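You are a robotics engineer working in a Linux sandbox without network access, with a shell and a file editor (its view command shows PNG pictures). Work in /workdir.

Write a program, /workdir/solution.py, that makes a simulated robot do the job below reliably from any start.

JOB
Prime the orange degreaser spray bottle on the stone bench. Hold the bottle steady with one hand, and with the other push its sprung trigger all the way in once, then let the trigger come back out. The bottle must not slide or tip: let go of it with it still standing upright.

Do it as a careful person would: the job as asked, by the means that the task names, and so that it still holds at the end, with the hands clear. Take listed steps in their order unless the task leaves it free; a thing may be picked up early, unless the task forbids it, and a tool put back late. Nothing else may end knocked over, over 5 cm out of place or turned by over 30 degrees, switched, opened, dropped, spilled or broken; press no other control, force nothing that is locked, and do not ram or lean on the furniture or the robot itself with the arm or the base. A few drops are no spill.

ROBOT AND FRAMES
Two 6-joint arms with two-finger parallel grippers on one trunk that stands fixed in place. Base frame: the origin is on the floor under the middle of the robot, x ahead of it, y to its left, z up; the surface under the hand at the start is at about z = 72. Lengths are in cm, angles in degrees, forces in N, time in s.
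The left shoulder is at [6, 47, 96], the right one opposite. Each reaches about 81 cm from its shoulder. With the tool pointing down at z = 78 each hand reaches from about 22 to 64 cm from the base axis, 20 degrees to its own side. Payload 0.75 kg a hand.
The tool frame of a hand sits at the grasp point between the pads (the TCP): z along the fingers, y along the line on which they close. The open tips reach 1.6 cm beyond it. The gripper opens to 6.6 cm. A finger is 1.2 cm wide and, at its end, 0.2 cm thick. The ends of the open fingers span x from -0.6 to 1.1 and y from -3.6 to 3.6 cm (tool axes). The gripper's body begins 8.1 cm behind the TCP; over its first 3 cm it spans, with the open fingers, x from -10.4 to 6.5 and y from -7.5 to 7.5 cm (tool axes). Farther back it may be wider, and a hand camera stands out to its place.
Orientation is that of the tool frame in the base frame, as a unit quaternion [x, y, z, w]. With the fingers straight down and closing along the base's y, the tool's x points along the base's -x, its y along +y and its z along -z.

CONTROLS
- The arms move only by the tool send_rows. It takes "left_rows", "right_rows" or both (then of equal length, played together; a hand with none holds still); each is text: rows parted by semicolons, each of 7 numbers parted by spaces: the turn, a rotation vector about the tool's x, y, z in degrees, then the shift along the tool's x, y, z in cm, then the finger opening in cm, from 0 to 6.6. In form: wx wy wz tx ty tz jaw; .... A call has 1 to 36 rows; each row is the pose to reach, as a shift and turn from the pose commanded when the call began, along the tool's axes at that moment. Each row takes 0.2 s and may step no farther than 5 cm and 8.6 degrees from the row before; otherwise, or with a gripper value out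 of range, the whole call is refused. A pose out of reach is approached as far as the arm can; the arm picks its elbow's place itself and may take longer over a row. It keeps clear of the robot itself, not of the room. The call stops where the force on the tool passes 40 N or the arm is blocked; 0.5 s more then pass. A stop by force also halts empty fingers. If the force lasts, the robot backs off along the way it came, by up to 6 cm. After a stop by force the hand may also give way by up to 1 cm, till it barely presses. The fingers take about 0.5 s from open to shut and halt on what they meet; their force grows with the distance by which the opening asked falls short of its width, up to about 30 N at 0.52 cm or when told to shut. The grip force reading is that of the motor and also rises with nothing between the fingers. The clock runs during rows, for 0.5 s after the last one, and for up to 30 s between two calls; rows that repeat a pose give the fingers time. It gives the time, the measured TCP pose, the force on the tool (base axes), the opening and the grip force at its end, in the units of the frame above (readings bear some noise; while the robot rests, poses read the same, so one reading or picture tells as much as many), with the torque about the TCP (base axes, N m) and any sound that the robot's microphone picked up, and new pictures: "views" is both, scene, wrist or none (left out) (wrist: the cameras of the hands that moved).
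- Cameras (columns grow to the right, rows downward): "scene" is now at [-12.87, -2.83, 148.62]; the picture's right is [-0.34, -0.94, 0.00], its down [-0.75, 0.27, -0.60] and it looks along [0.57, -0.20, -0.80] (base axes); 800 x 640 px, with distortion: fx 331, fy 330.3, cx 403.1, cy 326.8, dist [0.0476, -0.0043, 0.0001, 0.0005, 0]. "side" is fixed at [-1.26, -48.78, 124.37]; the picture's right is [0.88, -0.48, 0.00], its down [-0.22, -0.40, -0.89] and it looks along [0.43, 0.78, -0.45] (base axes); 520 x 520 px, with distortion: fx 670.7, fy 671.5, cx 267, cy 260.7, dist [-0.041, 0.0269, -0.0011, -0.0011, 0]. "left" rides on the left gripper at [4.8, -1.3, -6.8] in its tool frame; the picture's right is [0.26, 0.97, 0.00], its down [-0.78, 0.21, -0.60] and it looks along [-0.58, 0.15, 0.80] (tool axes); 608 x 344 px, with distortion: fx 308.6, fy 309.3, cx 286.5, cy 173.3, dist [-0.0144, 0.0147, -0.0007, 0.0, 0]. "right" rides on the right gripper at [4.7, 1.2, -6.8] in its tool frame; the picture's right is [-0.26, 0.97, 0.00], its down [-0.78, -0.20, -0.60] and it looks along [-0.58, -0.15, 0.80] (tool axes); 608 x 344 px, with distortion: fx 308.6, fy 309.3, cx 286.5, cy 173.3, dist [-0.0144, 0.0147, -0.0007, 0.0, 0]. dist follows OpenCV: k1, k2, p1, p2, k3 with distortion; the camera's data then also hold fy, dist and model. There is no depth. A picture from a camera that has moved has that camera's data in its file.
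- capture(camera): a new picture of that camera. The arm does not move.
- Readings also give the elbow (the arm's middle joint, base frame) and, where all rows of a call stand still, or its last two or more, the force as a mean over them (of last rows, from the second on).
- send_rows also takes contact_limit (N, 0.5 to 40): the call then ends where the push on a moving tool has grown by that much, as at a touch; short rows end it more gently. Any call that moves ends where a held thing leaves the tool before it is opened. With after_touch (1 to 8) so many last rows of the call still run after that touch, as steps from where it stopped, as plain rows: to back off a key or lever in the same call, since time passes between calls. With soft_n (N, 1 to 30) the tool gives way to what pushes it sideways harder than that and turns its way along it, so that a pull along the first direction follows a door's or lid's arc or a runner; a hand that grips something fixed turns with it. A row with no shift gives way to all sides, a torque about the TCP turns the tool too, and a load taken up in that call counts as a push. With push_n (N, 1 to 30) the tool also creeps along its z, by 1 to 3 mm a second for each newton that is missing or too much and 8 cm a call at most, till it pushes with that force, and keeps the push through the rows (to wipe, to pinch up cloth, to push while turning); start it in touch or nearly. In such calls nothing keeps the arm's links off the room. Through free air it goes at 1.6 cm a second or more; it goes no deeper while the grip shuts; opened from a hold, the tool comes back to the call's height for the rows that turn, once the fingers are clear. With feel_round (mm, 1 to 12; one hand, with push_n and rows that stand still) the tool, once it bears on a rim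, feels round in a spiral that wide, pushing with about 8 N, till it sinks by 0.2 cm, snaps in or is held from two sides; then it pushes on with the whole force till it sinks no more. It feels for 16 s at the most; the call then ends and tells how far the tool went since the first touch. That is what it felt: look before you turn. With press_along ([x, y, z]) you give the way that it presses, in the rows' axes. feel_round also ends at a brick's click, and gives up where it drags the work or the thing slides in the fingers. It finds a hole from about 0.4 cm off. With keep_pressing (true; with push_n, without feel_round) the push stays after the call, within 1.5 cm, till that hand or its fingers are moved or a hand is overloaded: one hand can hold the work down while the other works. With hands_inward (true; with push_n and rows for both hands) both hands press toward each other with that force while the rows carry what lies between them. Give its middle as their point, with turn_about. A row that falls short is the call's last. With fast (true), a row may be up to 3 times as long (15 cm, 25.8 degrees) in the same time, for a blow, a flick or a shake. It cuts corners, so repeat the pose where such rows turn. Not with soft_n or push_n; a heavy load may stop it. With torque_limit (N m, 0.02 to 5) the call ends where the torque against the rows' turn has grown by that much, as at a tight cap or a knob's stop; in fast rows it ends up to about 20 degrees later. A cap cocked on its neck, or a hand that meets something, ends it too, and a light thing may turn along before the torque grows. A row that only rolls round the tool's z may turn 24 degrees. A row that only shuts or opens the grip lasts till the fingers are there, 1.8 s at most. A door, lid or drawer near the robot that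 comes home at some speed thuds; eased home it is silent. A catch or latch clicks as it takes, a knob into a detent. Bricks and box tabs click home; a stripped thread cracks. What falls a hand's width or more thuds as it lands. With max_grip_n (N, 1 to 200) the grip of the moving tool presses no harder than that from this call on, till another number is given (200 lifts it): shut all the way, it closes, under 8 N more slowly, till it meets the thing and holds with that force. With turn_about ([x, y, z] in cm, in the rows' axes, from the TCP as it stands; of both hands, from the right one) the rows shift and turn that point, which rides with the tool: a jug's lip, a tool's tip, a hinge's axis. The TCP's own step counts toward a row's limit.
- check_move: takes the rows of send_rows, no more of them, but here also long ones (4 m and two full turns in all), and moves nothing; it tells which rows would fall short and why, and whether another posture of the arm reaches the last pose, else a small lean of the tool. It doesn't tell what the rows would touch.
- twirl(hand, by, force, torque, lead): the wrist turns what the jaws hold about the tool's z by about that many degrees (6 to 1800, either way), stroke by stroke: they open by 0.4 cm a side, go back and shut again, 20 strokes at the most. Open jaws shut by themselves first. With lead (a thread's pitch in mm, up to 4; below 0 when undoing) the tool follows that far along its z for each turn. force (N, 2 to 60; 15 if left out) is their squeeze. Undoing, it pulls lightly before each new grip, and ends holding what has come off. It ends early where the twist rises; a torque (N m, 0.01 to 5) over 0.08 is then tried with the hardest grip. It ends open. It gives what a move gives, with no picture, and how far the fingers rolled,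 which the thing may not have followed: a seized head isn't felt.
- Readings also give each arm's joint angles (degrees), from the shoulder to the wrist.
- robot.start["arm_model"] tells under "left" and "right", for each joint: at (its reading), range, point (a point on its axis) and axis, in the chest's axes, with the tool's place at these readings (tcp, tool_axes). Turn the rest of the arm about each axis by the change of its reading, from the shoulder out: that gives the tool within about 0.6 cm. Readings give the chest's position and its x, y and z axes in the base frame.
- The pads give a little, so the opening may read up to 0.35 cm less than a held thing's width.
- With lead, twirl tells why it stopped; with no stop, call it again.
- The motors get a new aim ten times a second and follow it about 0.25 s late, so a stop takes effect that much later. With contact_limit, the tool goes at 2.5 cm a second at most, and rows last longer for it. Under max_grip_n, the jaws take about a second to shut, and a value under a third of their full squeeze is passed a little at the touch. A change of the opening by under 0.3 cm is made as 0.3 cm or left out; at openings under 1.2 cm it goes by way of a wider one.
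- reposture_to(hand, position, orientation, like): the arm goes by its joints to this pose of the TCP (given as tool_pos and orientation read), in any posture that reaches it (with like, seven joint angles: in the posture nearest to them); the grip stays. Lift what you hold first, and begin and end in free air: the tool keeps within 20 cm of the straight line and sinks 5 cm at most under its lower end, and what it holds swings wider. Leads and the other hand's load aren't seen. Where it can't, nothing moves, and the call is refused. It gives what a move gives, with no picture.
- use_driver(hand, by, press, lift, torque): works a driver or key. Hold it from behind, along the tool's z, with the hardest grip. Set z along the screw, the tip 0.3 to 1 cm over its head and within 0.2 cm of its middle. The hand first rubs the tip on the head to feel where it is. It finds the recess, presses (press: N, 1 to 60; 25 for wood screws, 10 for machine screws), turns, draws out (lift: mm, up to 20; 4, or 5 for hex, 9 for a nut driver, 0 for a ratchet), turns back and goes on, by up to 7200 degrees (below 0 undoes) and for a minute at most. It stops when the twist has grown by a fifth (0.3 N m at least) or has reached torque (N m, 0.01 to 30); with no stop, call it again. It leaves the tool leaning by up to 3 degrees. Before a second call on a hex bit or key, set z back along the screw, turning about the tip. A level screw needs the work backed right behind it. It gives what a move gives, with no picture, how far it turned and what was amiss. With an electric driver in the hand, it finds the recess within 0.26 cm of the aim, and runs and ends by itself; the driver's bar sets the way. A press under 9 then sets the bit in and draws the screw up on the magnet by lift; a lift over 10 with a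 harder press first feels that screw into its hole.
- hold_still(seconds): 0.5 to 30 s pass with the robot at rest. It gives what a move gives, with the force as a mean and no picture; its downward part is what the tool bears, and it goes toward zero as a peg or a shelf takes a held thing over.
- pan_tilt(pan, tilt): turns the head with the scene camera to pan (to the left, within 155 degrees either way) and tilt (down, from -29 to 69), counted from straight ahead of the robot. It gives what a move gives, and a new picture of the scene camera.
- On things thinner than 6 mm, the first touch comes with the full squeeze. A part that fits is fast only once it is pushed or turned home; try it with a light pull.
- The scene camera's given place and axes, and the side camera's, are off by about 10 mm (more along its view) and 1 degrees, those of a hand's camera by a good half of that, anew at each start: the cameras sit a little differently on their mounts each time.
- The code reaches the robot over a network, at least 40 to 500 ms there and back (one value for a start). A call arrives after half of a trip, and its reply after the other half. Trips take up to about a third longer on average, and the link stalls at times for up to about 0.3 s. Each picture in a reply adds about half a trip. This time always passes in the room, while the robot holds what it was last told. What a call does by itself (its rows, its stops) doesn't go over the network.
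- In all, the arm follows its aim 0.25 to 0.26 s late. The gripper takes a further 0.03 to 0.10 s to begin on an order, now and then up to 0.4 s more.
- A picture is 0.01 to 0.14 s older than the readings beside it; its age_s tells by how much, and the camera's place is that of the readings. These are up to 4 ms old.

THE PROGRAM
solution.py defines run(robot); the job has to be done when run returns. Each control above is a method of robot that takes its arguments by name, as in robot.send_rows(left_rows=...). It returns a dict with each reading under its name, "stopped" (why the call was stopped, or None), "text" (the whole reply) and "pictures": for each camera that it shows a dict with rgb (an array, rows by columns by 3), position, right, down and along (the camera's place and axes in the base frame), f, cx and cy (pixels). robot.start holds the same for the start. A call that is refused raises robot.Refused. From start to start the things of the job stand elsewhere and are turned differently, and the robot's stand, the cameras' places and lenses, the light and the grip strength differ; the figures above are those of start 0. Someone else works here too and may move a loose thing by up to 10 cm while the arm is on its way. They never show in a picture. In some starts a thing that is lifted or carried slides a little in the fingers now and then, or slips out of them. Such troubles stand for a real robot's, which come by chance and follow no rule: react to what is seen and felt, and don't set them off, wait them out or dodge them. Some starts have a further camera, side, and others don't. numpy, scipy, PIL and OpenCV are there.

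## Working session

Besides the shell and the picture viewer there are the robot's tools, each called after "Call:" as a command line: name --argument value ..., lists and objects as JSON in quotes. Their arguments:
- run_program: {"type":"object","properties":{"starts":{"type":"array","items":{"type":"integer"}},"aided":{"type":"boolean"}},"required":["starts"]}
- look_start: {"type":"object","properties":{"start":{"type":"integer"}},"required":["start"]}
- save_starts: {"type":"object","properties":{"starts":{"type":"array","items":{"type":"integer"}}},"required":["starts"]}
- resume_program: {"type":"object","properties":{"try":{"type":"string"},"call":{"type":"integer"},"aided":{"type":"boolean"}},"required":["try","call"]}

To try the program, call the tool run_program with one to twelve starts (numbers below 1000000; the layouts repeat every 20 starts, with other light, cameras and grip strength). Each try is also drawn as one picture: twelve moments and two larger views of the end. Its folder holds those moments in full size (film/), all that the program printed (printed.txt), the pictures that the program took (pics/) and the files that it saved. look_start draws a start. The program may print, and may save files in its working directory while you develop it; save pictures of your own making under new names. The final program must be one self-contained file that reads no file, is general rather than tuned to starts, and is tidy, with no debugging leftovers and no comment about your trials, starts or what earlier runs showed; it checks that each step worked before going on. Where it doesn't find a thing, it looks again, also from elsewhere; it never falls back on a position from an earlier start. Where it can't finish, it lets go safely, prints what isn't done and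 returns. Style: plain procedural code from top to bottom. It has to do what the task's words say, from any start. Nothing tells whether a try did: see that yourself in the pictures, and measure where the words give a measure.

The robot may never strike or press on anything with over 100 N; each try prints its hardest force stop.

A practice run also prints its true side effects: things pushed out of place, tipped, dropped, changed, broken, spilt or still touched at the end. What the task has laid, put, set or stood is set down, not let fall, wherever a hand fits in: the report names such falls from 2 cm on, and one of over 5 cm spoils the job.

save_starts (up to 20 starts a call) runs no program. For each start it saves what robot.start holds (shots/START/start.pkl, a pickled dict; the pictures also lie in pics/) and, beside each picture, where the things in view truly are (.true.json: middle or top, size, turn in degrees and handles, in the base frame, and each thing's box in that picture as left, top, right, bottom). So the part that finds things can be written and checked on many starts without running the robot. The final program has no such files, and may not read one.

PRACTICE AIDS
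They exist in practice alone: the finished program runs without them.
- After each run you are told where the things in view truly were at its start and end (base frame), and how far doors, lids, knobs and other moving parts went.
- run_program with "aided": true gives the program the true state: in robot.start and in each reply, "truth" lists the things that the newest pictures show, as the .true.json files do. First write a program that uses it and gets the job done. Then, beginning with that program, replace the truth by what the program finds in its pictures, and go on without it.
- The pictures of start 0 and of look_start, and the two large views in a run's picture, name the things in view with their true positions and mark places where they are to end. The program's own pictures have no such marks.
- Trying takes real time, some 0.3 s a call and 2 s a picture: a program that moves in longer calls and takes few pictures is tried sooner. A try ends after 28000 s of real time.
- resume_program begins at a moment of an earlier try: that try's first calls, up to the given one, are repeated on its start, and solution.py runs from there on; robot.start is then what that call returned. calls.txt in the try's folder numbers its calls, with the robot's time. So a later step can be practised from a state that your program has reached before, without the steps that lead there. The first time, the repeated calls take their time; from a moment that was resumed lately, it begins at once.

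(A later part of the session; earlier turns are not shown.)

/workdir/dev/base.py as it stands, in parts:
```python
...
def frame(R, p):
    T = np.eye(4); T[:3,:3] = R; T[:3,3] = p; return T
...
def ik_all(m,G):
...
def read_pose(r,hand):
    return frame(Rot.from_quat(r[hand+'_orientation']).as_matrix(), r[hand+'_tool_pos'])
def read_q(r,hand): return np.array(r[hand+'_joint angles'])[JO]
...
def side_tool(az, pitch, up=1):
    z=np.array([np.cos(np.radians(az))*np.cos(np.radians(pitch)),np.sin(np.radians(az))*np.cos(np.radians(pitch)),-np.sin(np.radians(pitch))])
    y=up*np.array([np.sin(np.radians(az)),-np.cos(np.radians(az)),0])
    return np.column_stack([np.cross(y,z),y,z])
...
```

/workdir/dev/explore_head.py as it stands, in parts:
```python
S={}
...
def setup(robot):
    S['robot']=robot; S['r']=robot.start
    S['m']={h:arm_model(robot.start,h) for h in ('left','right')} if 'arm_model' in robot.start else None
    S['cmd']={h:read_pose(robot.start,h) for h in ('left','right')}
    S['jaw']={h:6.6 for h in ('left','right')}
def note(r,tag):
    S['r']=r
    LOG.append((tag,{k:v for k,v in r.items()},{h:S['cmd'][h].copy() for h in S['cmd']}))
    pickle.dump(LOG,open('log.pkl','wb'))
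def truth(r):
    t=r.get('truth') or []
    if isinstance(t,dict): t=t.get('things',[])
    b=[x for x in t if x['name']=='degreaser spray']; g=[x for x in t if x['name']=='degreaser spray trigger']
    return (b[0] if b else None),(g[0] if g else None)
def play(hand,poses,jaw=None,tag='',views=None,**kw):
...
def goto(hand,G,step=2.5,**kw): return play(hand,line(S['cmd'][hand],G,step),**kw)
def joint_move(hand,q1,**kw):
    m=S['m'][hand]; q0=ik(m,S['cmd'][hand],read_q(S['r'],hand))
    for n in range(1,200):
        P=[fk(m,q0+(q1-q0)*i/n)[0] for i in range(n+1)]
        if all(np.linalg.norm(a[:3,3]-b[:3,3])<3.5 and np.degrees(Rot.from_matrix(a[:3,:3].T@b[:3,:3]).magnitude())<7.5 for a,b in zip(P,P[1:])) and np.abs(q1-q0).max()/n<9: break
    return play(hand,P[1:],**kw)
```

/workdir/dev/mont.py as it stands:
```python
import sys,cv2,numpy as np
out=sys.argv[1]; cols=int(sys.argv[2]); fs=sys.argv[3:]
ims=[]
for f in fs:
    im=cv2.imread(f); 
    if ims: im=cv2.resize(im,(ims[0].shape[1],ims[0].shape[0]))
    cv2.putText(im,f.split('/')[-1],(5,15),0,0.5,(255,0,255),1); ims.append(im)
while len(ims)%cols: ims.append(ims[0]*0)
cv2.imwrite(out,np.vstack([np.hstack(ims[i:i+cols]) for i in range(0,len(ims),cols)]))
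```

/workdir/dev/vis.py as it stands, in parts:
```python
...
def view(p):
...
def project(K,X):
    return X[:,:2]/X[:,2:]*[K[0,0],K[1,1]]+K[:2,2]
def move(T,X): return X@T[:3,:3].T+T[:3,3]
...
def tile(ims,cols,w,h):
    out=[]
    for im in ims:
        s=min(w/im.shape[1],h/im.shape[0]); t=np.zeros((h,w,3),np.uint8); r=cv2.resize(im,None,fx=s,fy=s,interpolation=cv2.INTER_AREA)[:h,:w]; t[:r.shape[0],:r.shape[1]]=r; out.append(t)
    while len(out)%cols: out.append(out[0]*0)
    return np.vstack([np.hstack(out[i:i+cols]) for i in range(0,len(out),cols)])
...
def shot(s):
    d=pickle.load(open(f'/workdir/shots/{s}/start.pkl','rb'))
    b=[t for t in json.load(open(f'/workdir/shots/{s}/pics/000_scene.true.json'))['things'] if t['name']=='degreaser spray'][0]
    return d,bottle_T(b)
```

View /workdir/tmp/z1.png

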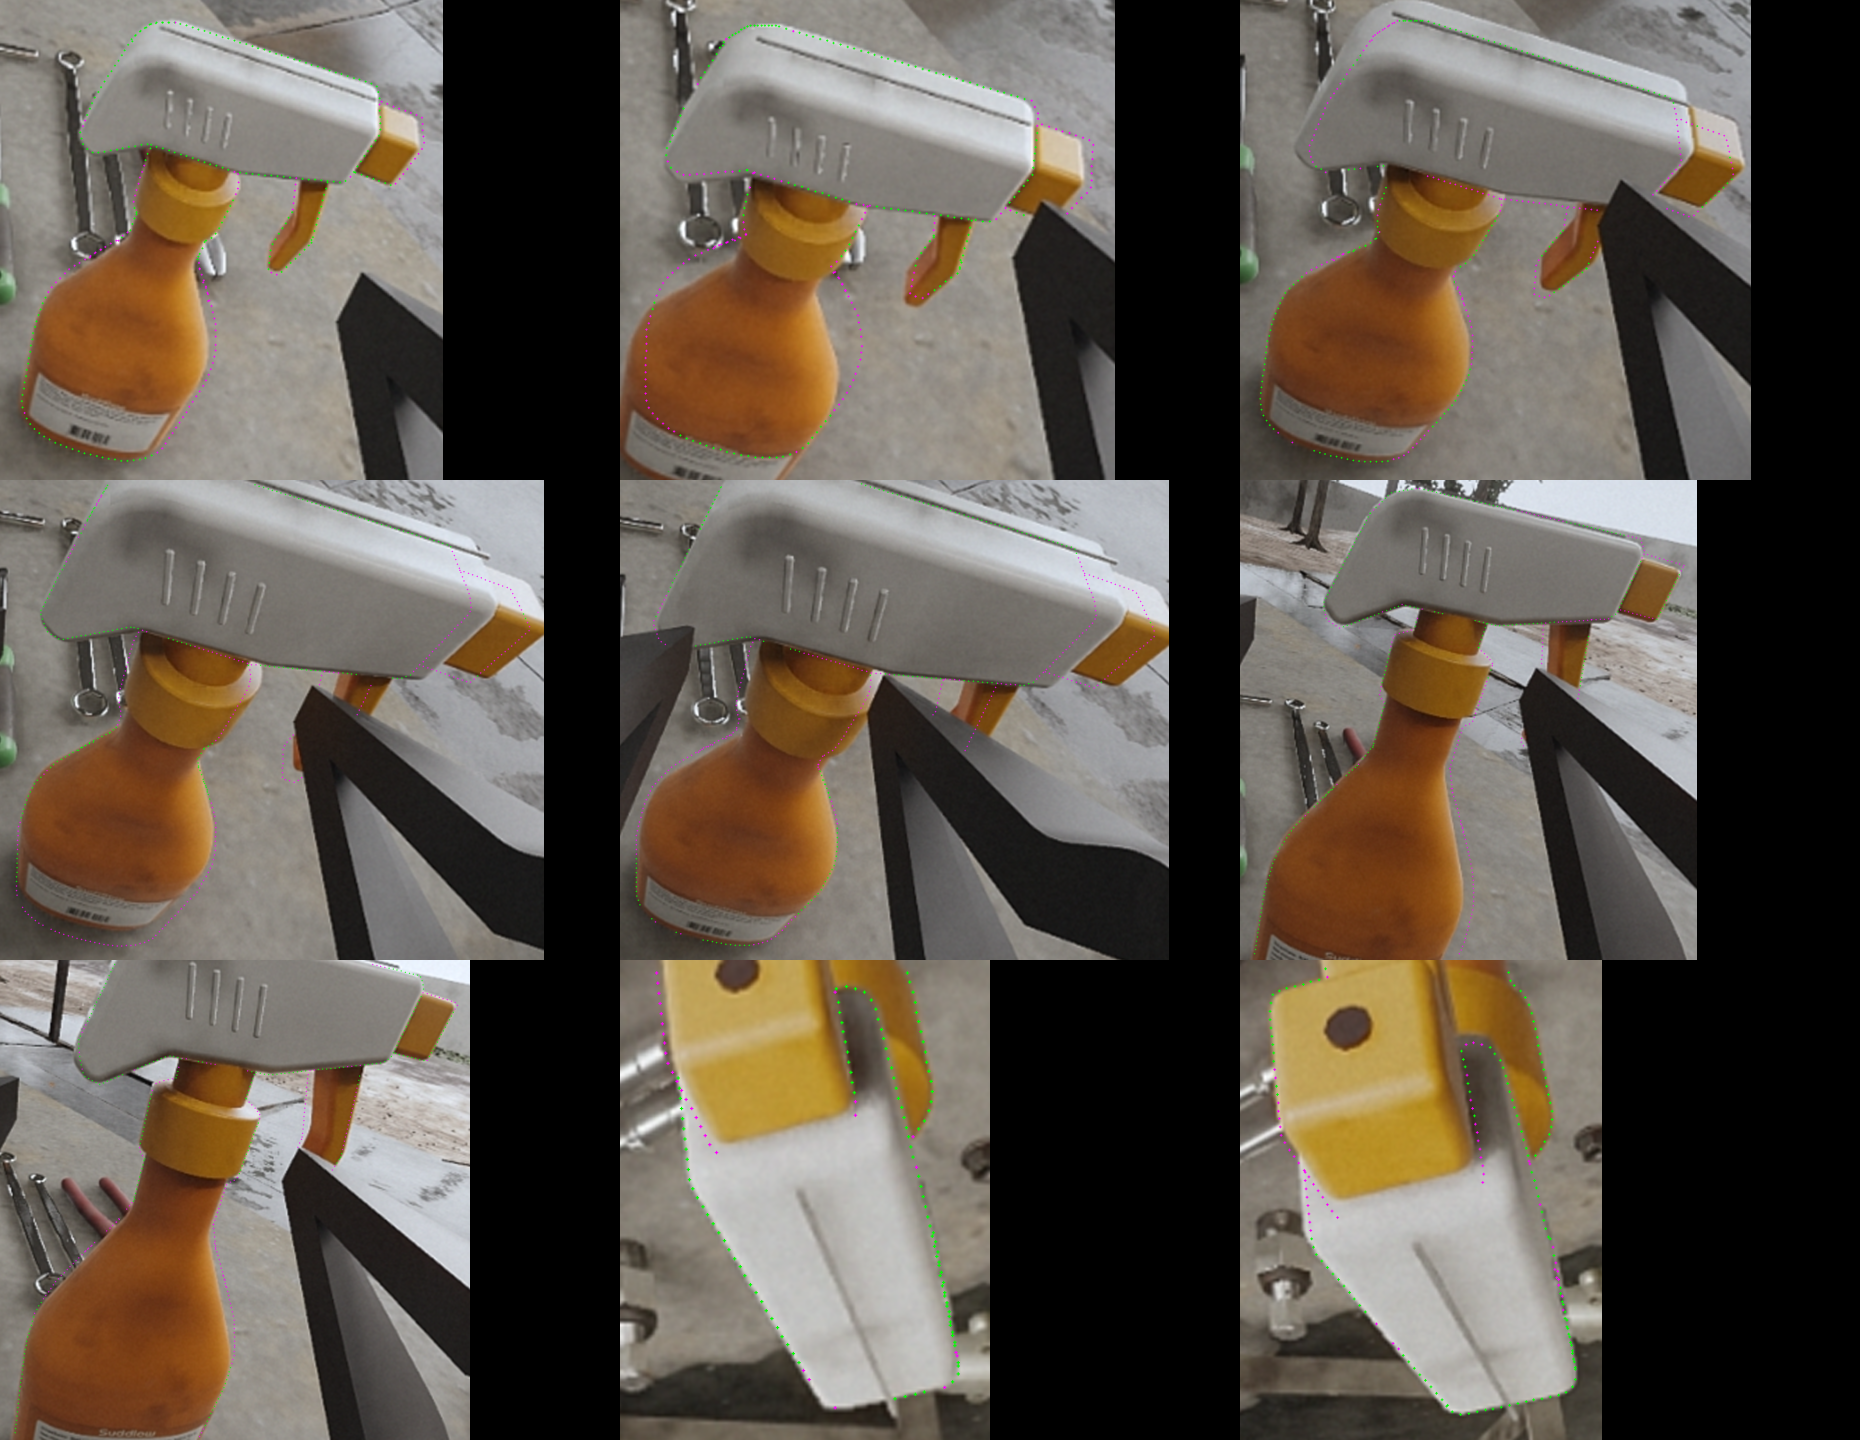

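```bash
cd /workdir; cat > dev/e2.py <<'E'
def lookat(hand,pos,target,upish):
    p=S['robot'].start['pictures'][hand]
    cam=np.linalg.inv(read_pose(S['robot'].start,hand))@frame(np.column_stack([p['right'],p['down'],p['along']]),p['position'])
    z=target-pos; z/=np.linalg.norm(z); x=np.cross(-upish,z); x/=np.linalg.norm(x)
    G=frame(np.column_stack([x,np.cross(z,x),z]),pos)@np.linalg.inv(cam)
    U,_,Vt=np.linalg.svd(G[:3,:3]); G[:3,:3]=U@Vt
    return G
def run(robot):
    setup(robot); note(robot.start,'start')
    b,g=truth(robot.start)
    f=np.radians(b['yaw']+180); F=np.array([np.cos(f),np.sin(f),0]); L=np.array([-F[1],F[0],0]); Z=np.array([0,0,1.])
    N=np.array([b['centre'][0],b['centre'][1],72])-0.75*F
    for h,sg in (('right',-1),('left',1)):
        C=S['cmd'][h]; goto(h,frame(C[:3,:3],[32,sg*30,104]),tag='away',views='wrist')
    for h,sg in (('left',1),('right',-1)):
        sh=S['m'][h]['pt'][1]; nat=np.degrees(np.arctan2(N[1]-sh[1],N[0]-sh[0]))
        q0=read_q(S['r'],h)
        for daz,pitch,d,u in ((0,90,9,2),(0,70,8,2),(35,65,7,1),(-35,65,7,1)):
            R=side_tool(nat+daz,pitch,-1); P=N+22*Z-d*R[:,2]+u*Z-4*np.array([np.cos(np.radians(nat+daz)),np.sin(np.radians(nat+daz)),0])
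            qs=[x for x in ik_all(S['m'][h],frame(R,P)) if x[4]>0]
            if qs: joint_move(h,qs[0],tag='top',views='wrist')
        joint_move(h,q0,tag='back')
        first=True
        for daz,pitch,d,u in ((25,25,15,4),(25,20,10,3),(45,20,10,3),(55,10,9,3)):
            R=side_tool(nat-sg*daz,pitch,1); P=N+17*Z-d*R[:,2]+u*Z
            qs=[x for x in ik_all(S['m'][h],frame(R,P)) if x[4]>0]
            if qs: joint_move(h,qs[0],tag='side',views='wrist')
        if h=='left':
            for j in (5,3.5,2): play(h,[S['cmd'][h]]*3,jaw=j,tag='jaw',views='wrist')
            play(h,[S['cmd'][h]]*3,jaw=6.6,tag='open')
        C=S['cmd'][h]; goto(h,frame(C[:3,:3],C[:3,3]-5*C[:3,2]+5*Z),tag='up')
        joint_move(h,q0,tag='back')
E
cat dev/base.py dev/explore_head.py dev/e2.py > solution.py
```

```text
(no output)
```

Call:
run_program --starts '[0,7,12]' --aided true

```text
start 0: the program ran to its end; ended at 63 s after 28 calls; force stops 0; side effects: none; picture: runs/003_start0/film.png
truly, at the start (base frame, cm): degreaser spray middle [35.0, -2.3, 83.2], turned 165.0 degrees; degreaser spray trigger middle [38.0, -3.1, 90.0], turned to -0.0 degrees (shut 0.0, open 20.0); cover bolt middle [45.0, 20.4, 72.4], turned -26.0 degrees; pliers middle [51.7, -11.8, 72.8], turned 160.0 degrees; flat screwdriver middle [54.8, 1.0, 73.1], turned -24.0 degrees; bent holding rod middle [53.9, 15.6, 72.3], turned -152.0 degrees; cover bolt middle [47.0, 27.4, 72.4], turned 51.0 degrees; small ring spanner middle [54.8, -8.3, 72.4], turned 157.0 degrees; flywheel nut middle [52.5, 23.5, 72.5], turned -70.0 degrees; long ring spanner middle [57.7, -6.8, 72.4], turned 156.0 degrees; puller bolt middle [65.5, 12.5, 77.9], turned to 0.0 degrees (shut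 0.0, open 1440.0); puller spindle middle [65.5, 12.5, 75.6], slid to 0.0 (shut 0.0, open 0.6); flywheel puller middle [65.5, 12.5, 74.0], turned -90.0 degrees; short t-spanner middle [63.2, 6.4, 73.0], turned -117.0 degrees; long t-spanner middle [62.5, 4.1, 72.7], turned -115.0 degrees
truly, at the end (base frame, cm): degreaser spray middle [35.0, -2.3, 83.2], turned 165.0 degrees; degreaser spray trigger middle [38.0, -3.1, 90.0], turned to -0.0 degrees (shut 0.0, open 20.0); cover bolt middle [47.0, 27.4, 72.4], turned 51.0 degrees; cover bolt middle [45.0, 20.4, 72.4], turned -26.0 degrees; flywheel nut middle [52.5, 23.5, 72.5], turned -70.0 degrees; bent holding rod middle [53.9, 15.6, 72.3], turned -152.0 degrees; magneto cover middle [61.0, 39.3, 74.6], turned -104.0 degrees; cover bolt middle [45.6, 53.9, 72.4], turned -9.0 degrees; pliers middle [51.7, -11.8, 72.8], turned 160.0 degrees; cover bolt middle [50.0, 56.8, 72.4], turned -49.0 degrees; small ring spanner middle [54.8, -8.3, 72.4], turned 157.0 degrees
truly, parts that move: degreaser spray trigger turns from 0 (shut) to 20 (open) degrees: -0 at the start, -0 to -0 on the way, -0 at the end; puller bolt turns from 0 (shut) to 1440 (open) degrees: 0 at the start, 0 to 0 on the way, 0 at the end; puller spindle slides from 0 (shut) to 6 (open) mm: 0 at the start, 0 to 0 on the way, 0 at the end
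 None err [-0.13 -0.05  0.44] [-0.4 -0.4 -0.1] F [-9.4, 4.0, 4.2] w 6.6 0.1 q [30.1, 37.7, 0.0, 90.9, 85.4, 80.0, 51.7] | ([35.0, -2.3, 83.2], 165.0, 0) -0.0
up left t 34.3 stop None err [-0.13 -0.04 -1.49] [0.6 1.9 0. ] F [0.4, -1.4, -8.1] w 6.6 0.0 q [24.0, 33.2, 0.0, 90.2, 81.2, 85.9, 58.7] | ([35.0, -2.3, 83.2], 165.0, 0) -0.0
back left t 37.9 stop None err [ 0.12 -0.03 -0.38] [-0.3  0.9  0.4] F [12.2, -6.5, 3.3] w 6.6 0.1 q [32.6, -7.2, 0.0, 103.2, 0.8, 85.8, 32.8] | ([35.0, -2.3, 83.2], 165.0, 0) -0.0
top right t 40.2 stop None err [ 0.3  -0.61  0.28] [ 0.1 -0.2 -0.4] F [-13.0, -19.3, -11.0] w 6.6 0.0 q [57.2, 27.5, 0.0, 52.1, -0.1, 100.3, -0.3] | ([35.0, -2.3, 83.2], 165.0, 0) -0.0
top right t 42.0 stop None err [ 0.16  0.13 -0.83] [-1.2  0.7  0.3] F [8.6, 15.2, 4.6] w 6.6 0.1 q [57.7, 8.4, 0.0, 87.7, 0.0, 65.2, -0.4] | ([35.0, -2.3, 83.2], 165.0, 0) -0.0
top right t 43.9 stop None err [-0.03 -0.2   0.33] [-0.1 -0.3 -0.1] F [-9.8, -8.5, -4.4] w 6.6 0.0 q [45.4, 10.8, 0.0, 87.9, 19.7, 64.9, -53.2] | ([35.0, -2.3, 83.2], 165.0, 0) -0.0
top right t 47.2 stop None err [ 0.13  0.07 -0.31] [-0.6 -0.1  0.1] F [3.3, 9.1, 1.6] w 6.6 0.0 q [70.1, 12.0, 0.0, 87.6, -20.4, 64.7, 53.3] | ([35.0, -2.3, 83.2], 165.0, 0) -0.0
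back right t 49.8 stop None err [ 0.62  0.32 -0.65] [0.1 0.  0.3] F [10.7, 7.9, 2.2] w 6.6 0.0 q [33.0, -6.9, 0.0, 103.1, 0.1, 84.6, 32.9] | ([35.0, -2.3, 83.2], 165.0, 0) -0.0
side right t 54.1 stop None err [-0.15  0.22  0.78] [ 0.6 -1.4  1. ] F [1.2, 0.7, 5.7] w 6.6 0.0 q [29.1, -4.1, 0.0, 131.1, 89.5, 47.5, 59.8] | ([35.0, -2.3, 83.2], 165.0, 0) -0.0
side right t 55.5 stop None err [-0.11 -0.31  0.27] [ 0.  -0.5 -0.1] F [-7.0, -5.5, 3.7] w 6.6 0.0 q [34.1, 7.5, 0.0, 131.1, 109.0, 48.2, 41.2] | ([35.0, -2.3, 83.2], 165.0, 0) -0.0
side right t 56.9 stop None err [-0.2   0.11  0.33] [ 0.6 -0.3 -0.1] F [-11.1, -4.0, 1.3] w 6.6 0.0 q [27.0, 19.9, 0.0, 111.3, 84.1, 66.5, 52.0] | ([35.0, -2.3, 83.2], 165.0, 0) -0.0
side right t 58.1 stop None err [-0.33  0.08  0.12] [-0.4 -0.   0.1] F [-12.5, -5.3, 4.8] w 6.6 0.2 q [25.6, 33.2, 0.0, 100.0, 84.3, 81.0, 47.5] | ([35.0, -2.3, 83.2], 165.0, 0) -0.0
up right t 59.8 stop None err [-0.07  0.02 -1.21] [-0.3  1.7  0.1] F [-1.8, 0.5, -7.2] w 6.6 0.1 q [18.9, 28.6, 0.0, 98.1, 79.7, 87.7, 54.8] | ([35.0, -2.3, 83.2], 165.0, 0) -0.0
back right t 63.3 stop None err [ 0.2   0.17 -0.07] [ 0.2  0.8 -0.7] F [11.8, 6.6, 5.3] w 6.6 0.1 q [32.9, -7.4, 0.0, 102.5, 0.5, 86.4, 33.7] | ([35.0, -2.3, 83.2], 165.0, 0) -0.0

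start 7: the program ran to its end; ended at 55 s after 26 calls; force stops 0; side effects: none; picture: runs/003_start7/film.png
truly, at the start (base frame, cm): degreaser spray middle [44.0, 0.2, 83.2], turned 142.0 degrees; degreaser spray trigger middle [46.4, -1.7, 90.0], turned to -0.0 degrees (shut 0.0, open 20.0); cover bolt middle [55.0, 25.4, 72.4], turned -26.0 degrees; pliers middle [61.7, -6.8, 72.8], turned 160.0 degrees; small ring spanner middle [64.8, -3.3, 72.4], turned 157.0 degrees; cover bolt middle [57.0, 32.4, 72.4], turned 51.0 degrees; flat screwdriver middle [64.8, 6.0, 73.1], turned -24.0 degrees
truly, at the end (base frame, cm): degreaser spray middle [44.0, 0.2, 83.2], turned 142.0 degrees; degreaser spray trigger middle [46.4, -1.7, 90.0], turned to -0.0 degrees (shut 0.0, open 20.0); cover bolt middle [55.0, 25.4, 72.4], turned -26.0 degrees; cover bolt middle [57.0, 32.4, 72.4], turned 51.0 degrees; flywheel nut middle [62.5, 28.5, 72.5], turned -70.0 degrees
truly, parts that move: degreaser spray trigger turns from 0 (shut) to 20 (open) degrees: -0 at the start, -0 to -0 on the way, -0 at the end
rr [-0.15 -0.22  0.3 ] [-0.   0.1 -0.3] F [-2.1, 1.6, 3.1] w 1.98 0.0 q [22.9, 41.9, 0.0, 82.8, 85.6, 79.0, 56.3] | ([44.0, 0.2, 83.2], 142.0, 0) -0.0
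open left t 27.9 stop None err [-0.13 -0.22  0.31] [-0.1  0.1 -0.2] F [-10.0, 3.9, 3.6] w 6.59 0.0 q [22.9, 41.9, 0.0, 82.7, 85.6, 79.1, 56.3] | ([44.0, 0.2, 83.2], 142.0, 0) -0.0
up left t 29.3 stop None err [-0.01 -0.33 -1.8 ] [ 0.3  2.2 -0.2] F [-2.5, -0.6, -9.0] w 6.59 0.0 q [17.3, 37.9, 0.0, 82.2, 82.0, 84.7, 62.4] | ([44.0, 0.2, 83.2], 142.0, 0) -0.0
back left t 32.9 stop None err [ 0.39 -0.32 -0.2 ] [-0.6  0.9  0.5] F [12.7, -7.2, 3.5] w 6.59 0.0 q [33.1, -6.6, 0.0, 102.4, 1.0, 85.6, 33.5] | ([44.0, 0.2, 83.2], 142.0, 0) -0.0
top right t 35.2 stop None err [-0.42 -0.29  0.07] [-0.2  0.1 -0.4] F [-13.2, -16.5, -6.1] w 6.59 0.1 q [52.1, 21.7, 0.0, 67.0, -0.3, 71.6, 0.7] | ([44.0, 0.2, 83.2], 142.0, 0) -0.0
top right t 37.0 stop None err [-0.24 -0.18  0.34] [-0.1 -0.4 -0. ] F [-11.9, -9.3, -1.2] w 6.59 0.1 q [41.6, 25.8, 0.0, 65.3, 18.1, 71.5, -48.5] | ([44.0, 0.2, 83.2], 142.0, 0) -0.0
top right t 39.8 stop None err [ 0.01 -0.06  0.33] [ 0.1 -0.2  0.3] F [-2.5, -3.4, 1.6] w 6.59 0.0 q [62.3, 26.3, 0.0, 64.6, -18.5, 71.6, 48.2] | ([44.0, 0.2, 83.2], 142.0, 0) -0.0
back right t 42.5 stop None err [ 0.41  0.25 -0.14] [-0.4  0.1  0.3] F [12.2, 9.9, 3.6] w 6.59 0.0 q [33.4, -6.9, 0.0, 102.8, -0.3, 85.5, 33.3] | ([44.0, 0.2, 83.2], 142.0, 0) -0.0
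side right t 46.7 stop None err [0.01 0.28 0.82] [ 0.2 -1.3  0.8] F [1.5, 1.7, 5.8] w 6.59 0.0 q [29.3, 7.3, 0.0, 116.3, 89.4, 42.4, 64.9] | ([44.0, 0.2, 83.2], 142.0, 0) -0.0
side right t 47.7 stop None err [-0.09 -0.28  0.38] [-0.3 -0.  -0.4] F [-11.3, -7.6, 3.0] w 6.59 0.1 q [33.0, 17.2, 0.0, 115.1, 107.3, 42.6, 48.7] | ([44.0, 0.2, 83.2], 142.0, 0) -0.0
side right t 49.0 stop None err [-0.24  0.09  0.44] [ 0.3 -0.1 -0.5] F [-15.4, -6.2, 1.5] w 6.59 0.0 q [26.1, 29.5, 0.0, 94.1, 83.3, 63.1, 61.3] | ([44.0, 0.2, 83.2], 142.0, 0) -0.0
side right t 50.0 stop None err [-0.06  0.04  0.12] [-0.6  0.  -0. ] F [-18.0, -7.3, 3.4] w 6.59 0.0 q [24.1, 43.2, 0.0, 80.1, 85.1, 78.2, 58.1] | ([44.0, 0.2, 83.2], 142.0, 0) -0.0
up right t 51.4 stop None err [-0.02  0.26 -1.87] [-0.6  2.1 -0.2] F [-2.9, 0.1, -9.1] w 6.59 0.2 q [18.6, 39.1, 0.0, 79.9, 82.1, 83.9, 63.8] | ([44.0, 0.2, 83.2], 142.0, 0) -0.0
back right t 55.0 stop None err [ 0.43  0.12 -0.28] [ 0.4  0.8 -0.4] F [13.3, 7.6, 4.1] w 6.59 0.1 q [32.5, -6.8, 0.0, 103.0, 0.7, 85.4, 33.0] | ([44.0, 0.2, 83.2], 142.0, 0) -0.0

start 12: the program ran to its end; ended at 58 s after 27 calls; force stops 0; side effects: none; picture: runs/003_start12/film.png
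truly, at the start (base frame, cm): degreaser spray middle [35.2, 5.7, 83.2], turned -42.0 degrees; degreaser spray trigger middle [32.9, 7.7, 90.0], turned to -0.0 degrees (shut 0.0, open 20.0); cover bolt middle [50.0, 25.4, 72.4], turned -26.0 degrees; cover bolt middle [52.0, 32.4, 72.4], turned 51.0 degrees; flywheel nut middle [57.5, 28.5, 72.5], turned -70.0 degrees; bent holding rod middle [58.9, 20.6, 72.3], turned -152.0 degrees; flat screwdriver middle [59.8, 6.0, 73.1], turned -24.0 degrees; pliers middle [56.7, -6.8, 72.8], turned 160.0 degrees; puller bolt middle [70.5, 17.5, 77.9], turned to 0.0 degrees (shut 0.0, open 1440.0); small ring spanner middle [59.8, -3.3, 72.4], turned 157.0 degrees; puller spindle middle [70.5, 17.5, 75.6], slid to 0.0 (shut 0.0, open 0.6); flywheel puller middle [70.5, 17.5, 74.0], turned -90.0 degrees; magneto cover middle [66.0, 44.3, 74.6], turned -104.0 degrees; long ring spanner middle [62.7, -1.8, 72.4], turned 156.0 degrees; short t-spanner middle [68.2, 11.4, 73.0], turned -117.0 degrees; long t-spanner middle [67.5, 9.1, 72.7], turned -115.0 degrees
truly, at the end (base frame, cm): degreaser spray middle [35.2, 5.7, 83.2], turned -42.0 degrees; degreaser spray trigger middle [32.9, 7.7, 90.0], turned to -0.0 degrees (shut 0.0, open 20.0); cover bolt middle [50.0, 25.4, 72.4], turned -26.0 degrees; cover bolt middle [52.0, 32.4, 72.4], turned 51.0 degrees; flywheel nut middle [57.5, 28.5, 72.5], turned -70.0 degrees; bent holding rod middle [58.9, 20.6, 72.3], turned -152.0 degrees
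truly, parts that move: degreaser spray trigger turns from 0 (shut) to 20 (open) degrees: -0 at the start, -0 to -0 on the way, -0 at the end; puller bolt turns from 0 (shut) to 1440 (open) degrees: 0 at the start, 0 to 0 on the way, 0 at the end; puller spindle slides from 0 (shut) to 6 (open) mm: 0 at the start, 0 to 0 on the way, 0 at the end
one err [-0.23  0.07  0.31] [-0.2 -0.1 -0.3] F [-10.3, 3.3, 3.2] w 2.01 0.0 q [20.8, 31.3, 0.0, 103.7, 83.7, 82.4, 45.3] | ([35.2, 5.7, 83.2], -42.0, 0) -0.0
open left t 30.5 stop None err [-0.19  0.07  0.28] [-0.1 -0.2 -0.2] F [-2.0, 1.8, 2.1] w 6.6 0.0 q [20.8, 31.4, 0.0, 103.7, 83.7, 82.3, 45.4] | ([35.2, 5.7, 83.2], -42.0, 0) -0.0
up left t 31.9 stop None err [-0.06 -0.17 -1.15] [ 0.2  1.6 -0. ] F [-3.2, -0.4, -7.8] w 6.6 0.0 q [14.3, 26.5, 0.0, 101.7, 79.0, 88.3, 53.2] | ([35.2, 5.7, 83.2], -42.0, 0) -0.0
back left t 35.2 stop None err [ 0.1  -0.08 -0.24] [-0.   0.7  0.6] F [12.7, -6.8, 6.6] w 6.6 0.0 q [32.6, -6.7, 0.0, 102.7, 0.8, 85.4, 33.0] | ([35.2, 5.7, 83.2], -42.0, 0) -0.0
top right t 37.9 stop None err [ 0.04 -0.49  0.24] [-0.3  0.1 -0.4] F [-10.1, -16.7, -6.4] w 6.6 0.1 q [60.1, 20.8, 0.0, 67.9, -0.2, 71.6, 0.3] | ([35.2, 5.7, 83.2], -42.0, 0) -0.0
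top right t 39.8 stop None err [-0.2  -0.2   0.53] [-0.  -0.5 -0.4] F [-8.4, -10.3, -2.1] w 6.6 0.0 q [50.0, 24.7, 0.0, 66.8, 18.0, 71.0, -48.4] | ([35.2, 5.7, 83.2], -42.0, 0) -0.0
top right t 42.6 stop None err [ 0.01 -0.12  0.4 ] [ 0.1 -0.1  0.3] F [-5.1, -16.1, -4.7] w 6.6 0.1 q [70.8, 25.0, 0.0, 66.7, -18.5, 70.9, 48.5] | ([35.2, 5.7, 83.2], -42.0, 0) -0.0
back right t 45.8 stop None err [ 0.26  0.14 -0.31] [ 0.3  0.2 -0.2] F [12.3, 9.8, 1.8] w 6.6 0.2 q [32.8, -7.9, 0.0, 103.9, 0.5, 84.8, 32.8] | ([35.2, 5.7, 83.2], -42.0, 0) -0.0
side right t 50.0 stop None err [ 0.   -0.02  0.95] [ 1.  -1.5  0.6] F [2.5, -1.2, 5.6] w 6.6 0.1 q [37.0, 6.1, 0.0, 118.0, 90.4, 43.0, 63.4] | ([35.2, 5.7, 83.2], -42.0, 0) -0.0
side right t 51.1 stop None err [ 0.   -0.33  0.36] [-0.2 -0.3  0. ] F [-9.4, -8.8, 2.6] w 6.6 0.1 q [41.0, 16.7, 0.0, 116.1, 107.3, 43.4, 47.9] | ([35.2, 5.7, 83.2], -42.0, 0) -0.0
side right t 52.3 stop None err [-0.19 -0.    0.55] [ 0.7 -0.3 -0.5] F [-13.9, -7.8, 2.3] w 6.6 0.1 q [34.1, 28.7, 0.0, 95.5, 83.6, 63.6, 60.2] | ([35.2, 5.7, 83.2], -42.0, 0) -0.0
side right t 53.3 stop None err [-0.22  0.03  0.42] [-0.3 -0.3 -0.2] F [-14.9, -8.9, 3.6] w 6.6 0.0 q [32.4, 41.9, 0.0, 82.0, 85.3, 78.3, 57.1] | ([35.2, 5.7, 83.2], -42.0, 0) -0.0
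up right t 54.8 stop None err [-0.02  0.29 -1.68] [-0.6  1.9 -0.1] F [-2.6, -0.4, -8.9] w 6.6 0.2 q [26.8, 38.3, 0.0, 81.1, 82.1, 84.2, 63.1] | ([35.2, 5.7, 83.2], -42.0, 0) -0.0
back right t 58.1 stop None err [ 0.27  0.27 -0.18] [ 0.7  0.5 -0.7] F [12.8, 6.6, 2.4] w 6.6 0.0 q [32.7, -7.7, 0.0, 103.5, 1.0, 85.2, 33.2] | ([35.2, 5.7, 83.2], -42.0, 0) -0.0
```

```bash
cd /workdir; python3 dev/mont.py tmp/m.png 4 $(ls runs/003_start7/pics/*_left.png | head -12) $(ls runs/003_start7/pics/*_right.png | tail -8); python3 - <<'E'
import cv2
im=cv2.imread('/workdir/tmp/m.png'); cv2.imwrite('/workdir/tmp/m.png',cv2.resize(im,None,fx=.8,fy=.8,interpolation=cv2.INTER_AREA))
E
```

```text
(no output)
```

View /workdir/tmp/m.png

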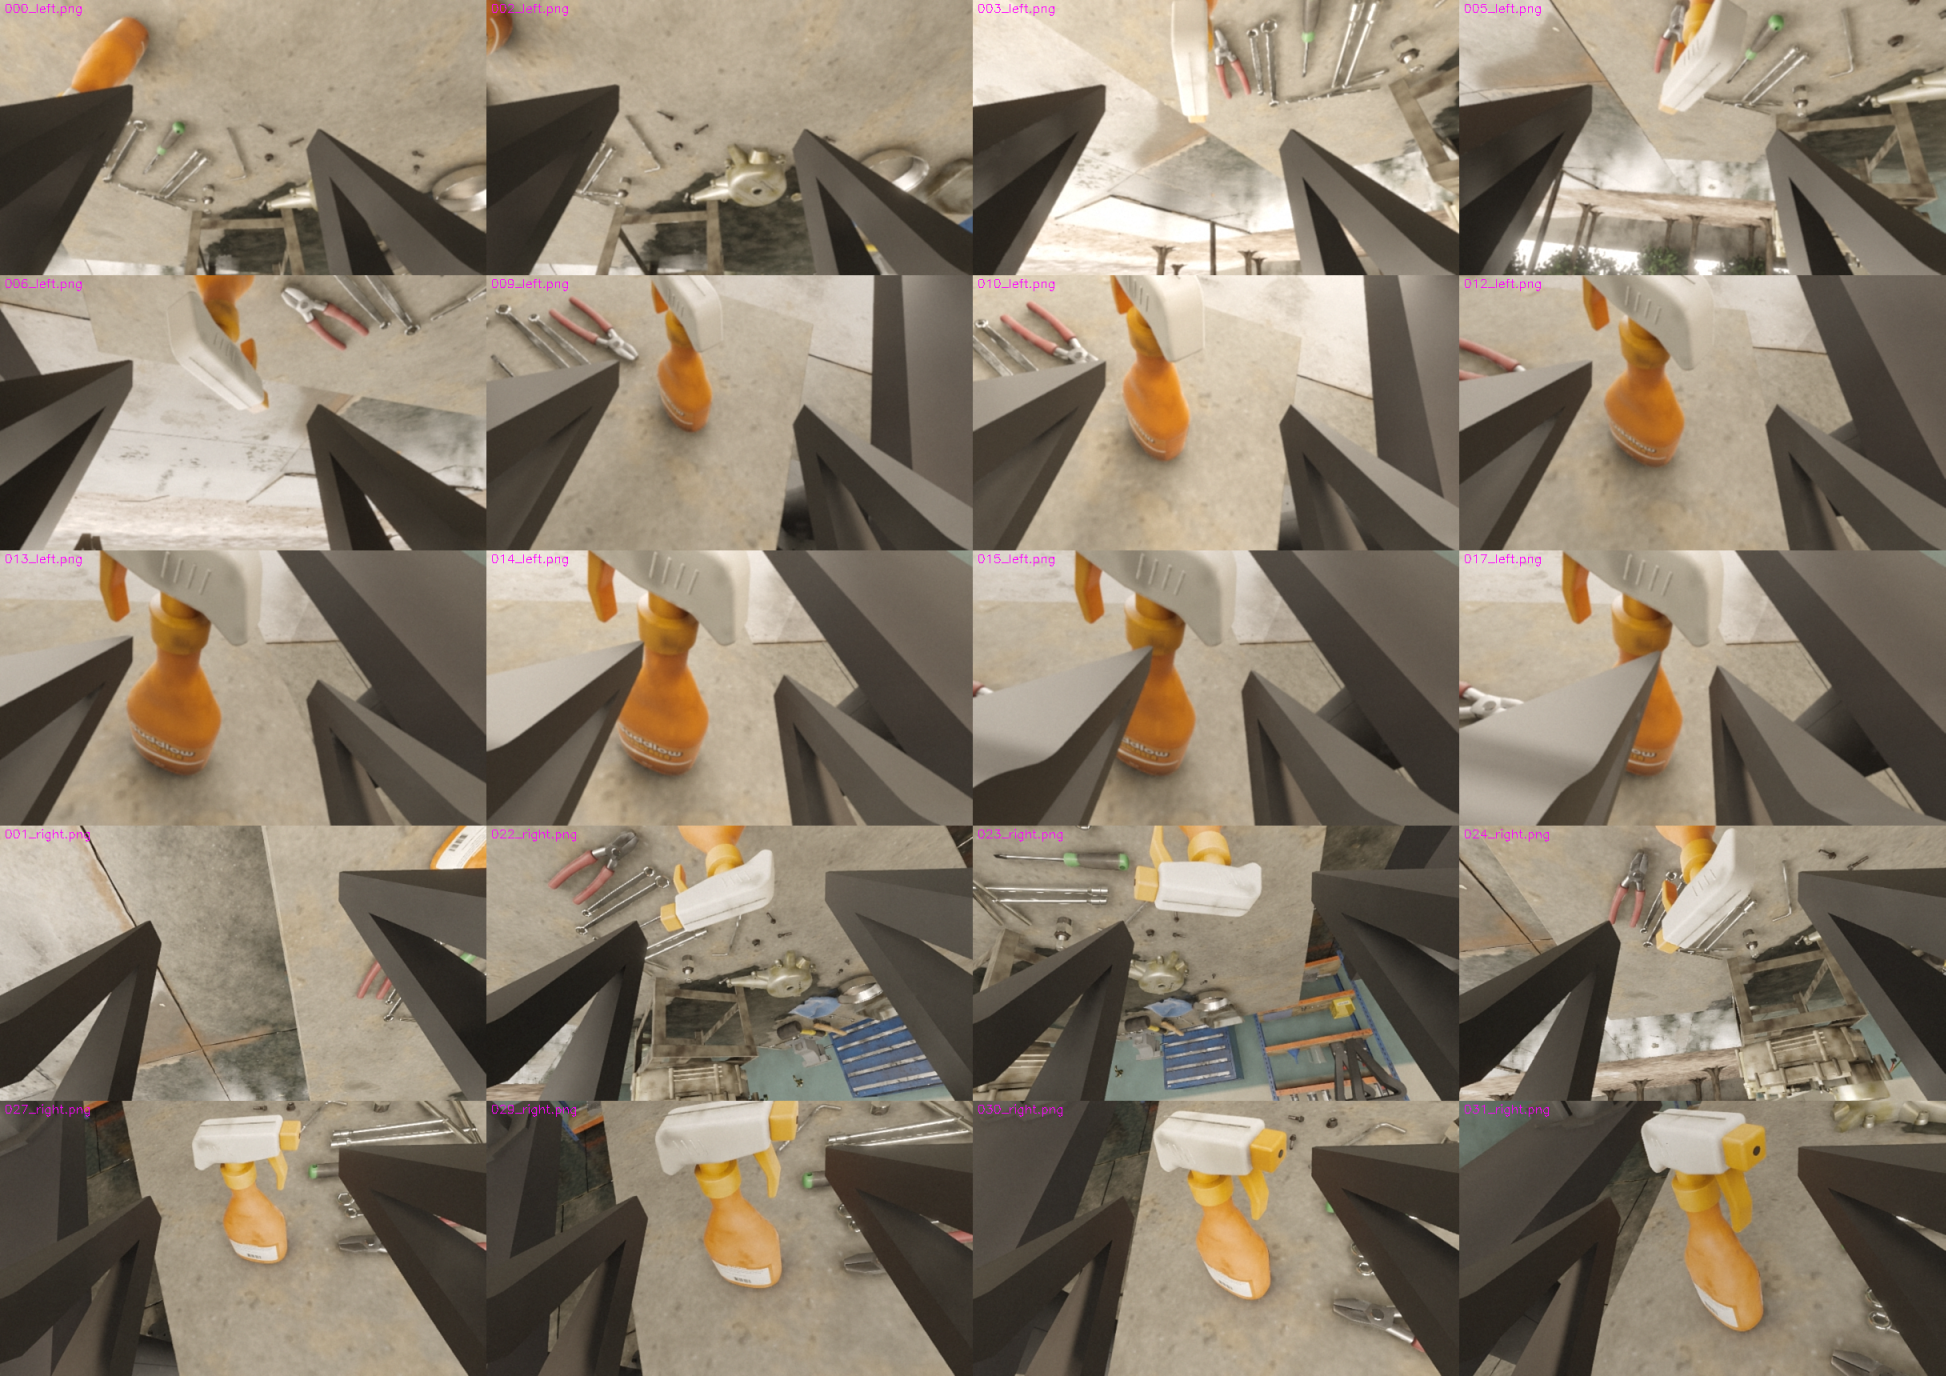

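```bash
cd /workdir/dev; cat > t2.py <<'E'
from vis import *
np.set_printoptions(suppress=True,linewidth=200,precision=2)
ims=[]
for s in range(20):
    d,B=shot(s)
    for h in ('left','right'):
        p=d['pictures'][h]; v=view(p); M=np.linalg.inv(read_pose(d,h))@v['T']
        if s<8: print(s,h,M[:3,3],M[:3,2],M[:3,0],p['f'],p['cx'],p['cy'],p['rgb'].shape,p['dist'])
        if h=='left' and s<12:
            im=v['rgb'].clip(0,255).astype(np.uint8)[...,::-1].copy()
            X=np.array([[x,y,1.6] for x in (-.4,.4) for y in (-3.3,3.3)])
            for q in project(v['K'],move(np.linalg.inv(M),X)): cv2.circle(im,tuple(q.astype(int)),2,(0,255,0),-1)
            ims.append(im)
cv2.imwrite('../tmp/z.png',tile(ims,3,608,344))
E
python3 t2.py
```

```text
0 left [ 4.7  -1.27 -6.7 ] [-0.58  0.15  0.8 ] [ 0.26  0.97 -0.  ] 308.6 286.5 173.3 (344, 608, 3) [-0.01  0.01 -0.    0.    0.  ]
0 right [ 4.73  1.19 -6.84] [-0.58 -0.15  0.8 ] [-0.26  0.97  0.  ] 308.6 286.5 173.3 (344, 608, 3) [-0.01  0.01 -0.    0.    0.  ]
1 left [ 4.73 -1.24 -6.73] [-0.58  0.15  0.8 ] [ 0.26  0.97 -0.  ] 308.6 286.5 173.3 (344, 608, 3) [-0.01  0.01 -0.    0.    0.  ]
1 right [ 4.66  1.24 -6.84] [-0.58 -0.15  0.8 ] [-0.26  0.97 -0.  ] 308.6 286.5 173.3 (344, 608, 3) [-0.01  0.01 -0.    0.    0.  ]
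2 left [ 4.7  -1.28 -6.73] [-0.58  0.15  0.8 ] [0.26 0.97 0.  ] 308.6 286.5 173.3 (344, 608, 3) [-0.01  0.01 -0.    0.    0.  ]
2 right [ 4.78  1.18 -6.82] [-0.58 -0.15  0.8 ] [-0.26  0.97  0.  ] 308.6 286.5 173.3 (344, 608, 3) [-0.01  0.01 -0.    0.    0.  ]
3 left [ 4.71 -1.3  -6.74] [-0.58  0.15  0.8 ] [ 0.26  0.97 -0.  ] 308.6 286.5 173.3 (344, 608, 3) [-0.01  0.01 -0.    0.    0.  ]
3 right [ 4.75  1.19 -6.83] [-0.58 -0.15  0.8 ] [-0.26  0.97  0.  ] 308.6 286.5 173.3 (344, 608, 3) [-0.01  0.01 -0.    0.    0.  ]
4 left [ 4.74 -1.3  -6.74] [-0.58  0.15  0.8 ] [ 0.25  0.97 -0.  ] 308.6 286.5 173.3 (344, 608, 3) [-0.01  0.01 -0.    0.    0.  ]
4 right [ 4.82  1.32 -6.85] [-0.58 -0.15  0.8 ] [-0.26  0.97  0.  ] 308.6 286.5 173.3 (344, 608, 3) [-0.01  0.01 -0.    0.    0.  ]
5 left [ 4.79 -1.28 -6.75] [-0.58  0.15  0.8 ] [0.26 0.97 0.  ] 308.6 286.5 173.3 (344, 608, 3) [-0.01  0.01 -0.    0.    0.  ]
5 right [ 4.81  1.31 -6.81] [-0.58 -0.15  0.8 ] [-0.26  0.97  0.  ] 308.6 286.5 173.3 (344, 608, 3) [-0.01  0.01 -0.    0.    0.  ]
6 left [ 4.71 -1.25 -6.75] [-0.58  0.15  0.8 ] [ 0.25  0.97 -0.  ] 308.6 286.5 173.3 (344, 608, 3) [-0.01  0.01 -0.    0.    0.  ]
6 right [ 4.7   1.23 -6.84] [-0.58 -0.15  0.8 ] [-0.26  0.97 -0.  ] 308.6 286.5 173.3 (344, 608, 3) [-0.01  0.01 -0.    0.    0.  ]
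7 left [ 4.72 -1.29 -6.73] [-0.58  0.15  0.8 ] [ 0.25  0.97 -0.  ] 308.6 286.5 173.3 (344, 608, 3) [-0.01  0.01 -0.    0.    0.  ]
7 right [ 4.8   1.22 -6.84] [-0.58 -0.15  0.8 ] [-0.26  0.97  0.  ] 308.6 286.5 173.3 (344, 608, 3) [-0.01  0.01 -0.    0.    0.  ]
```

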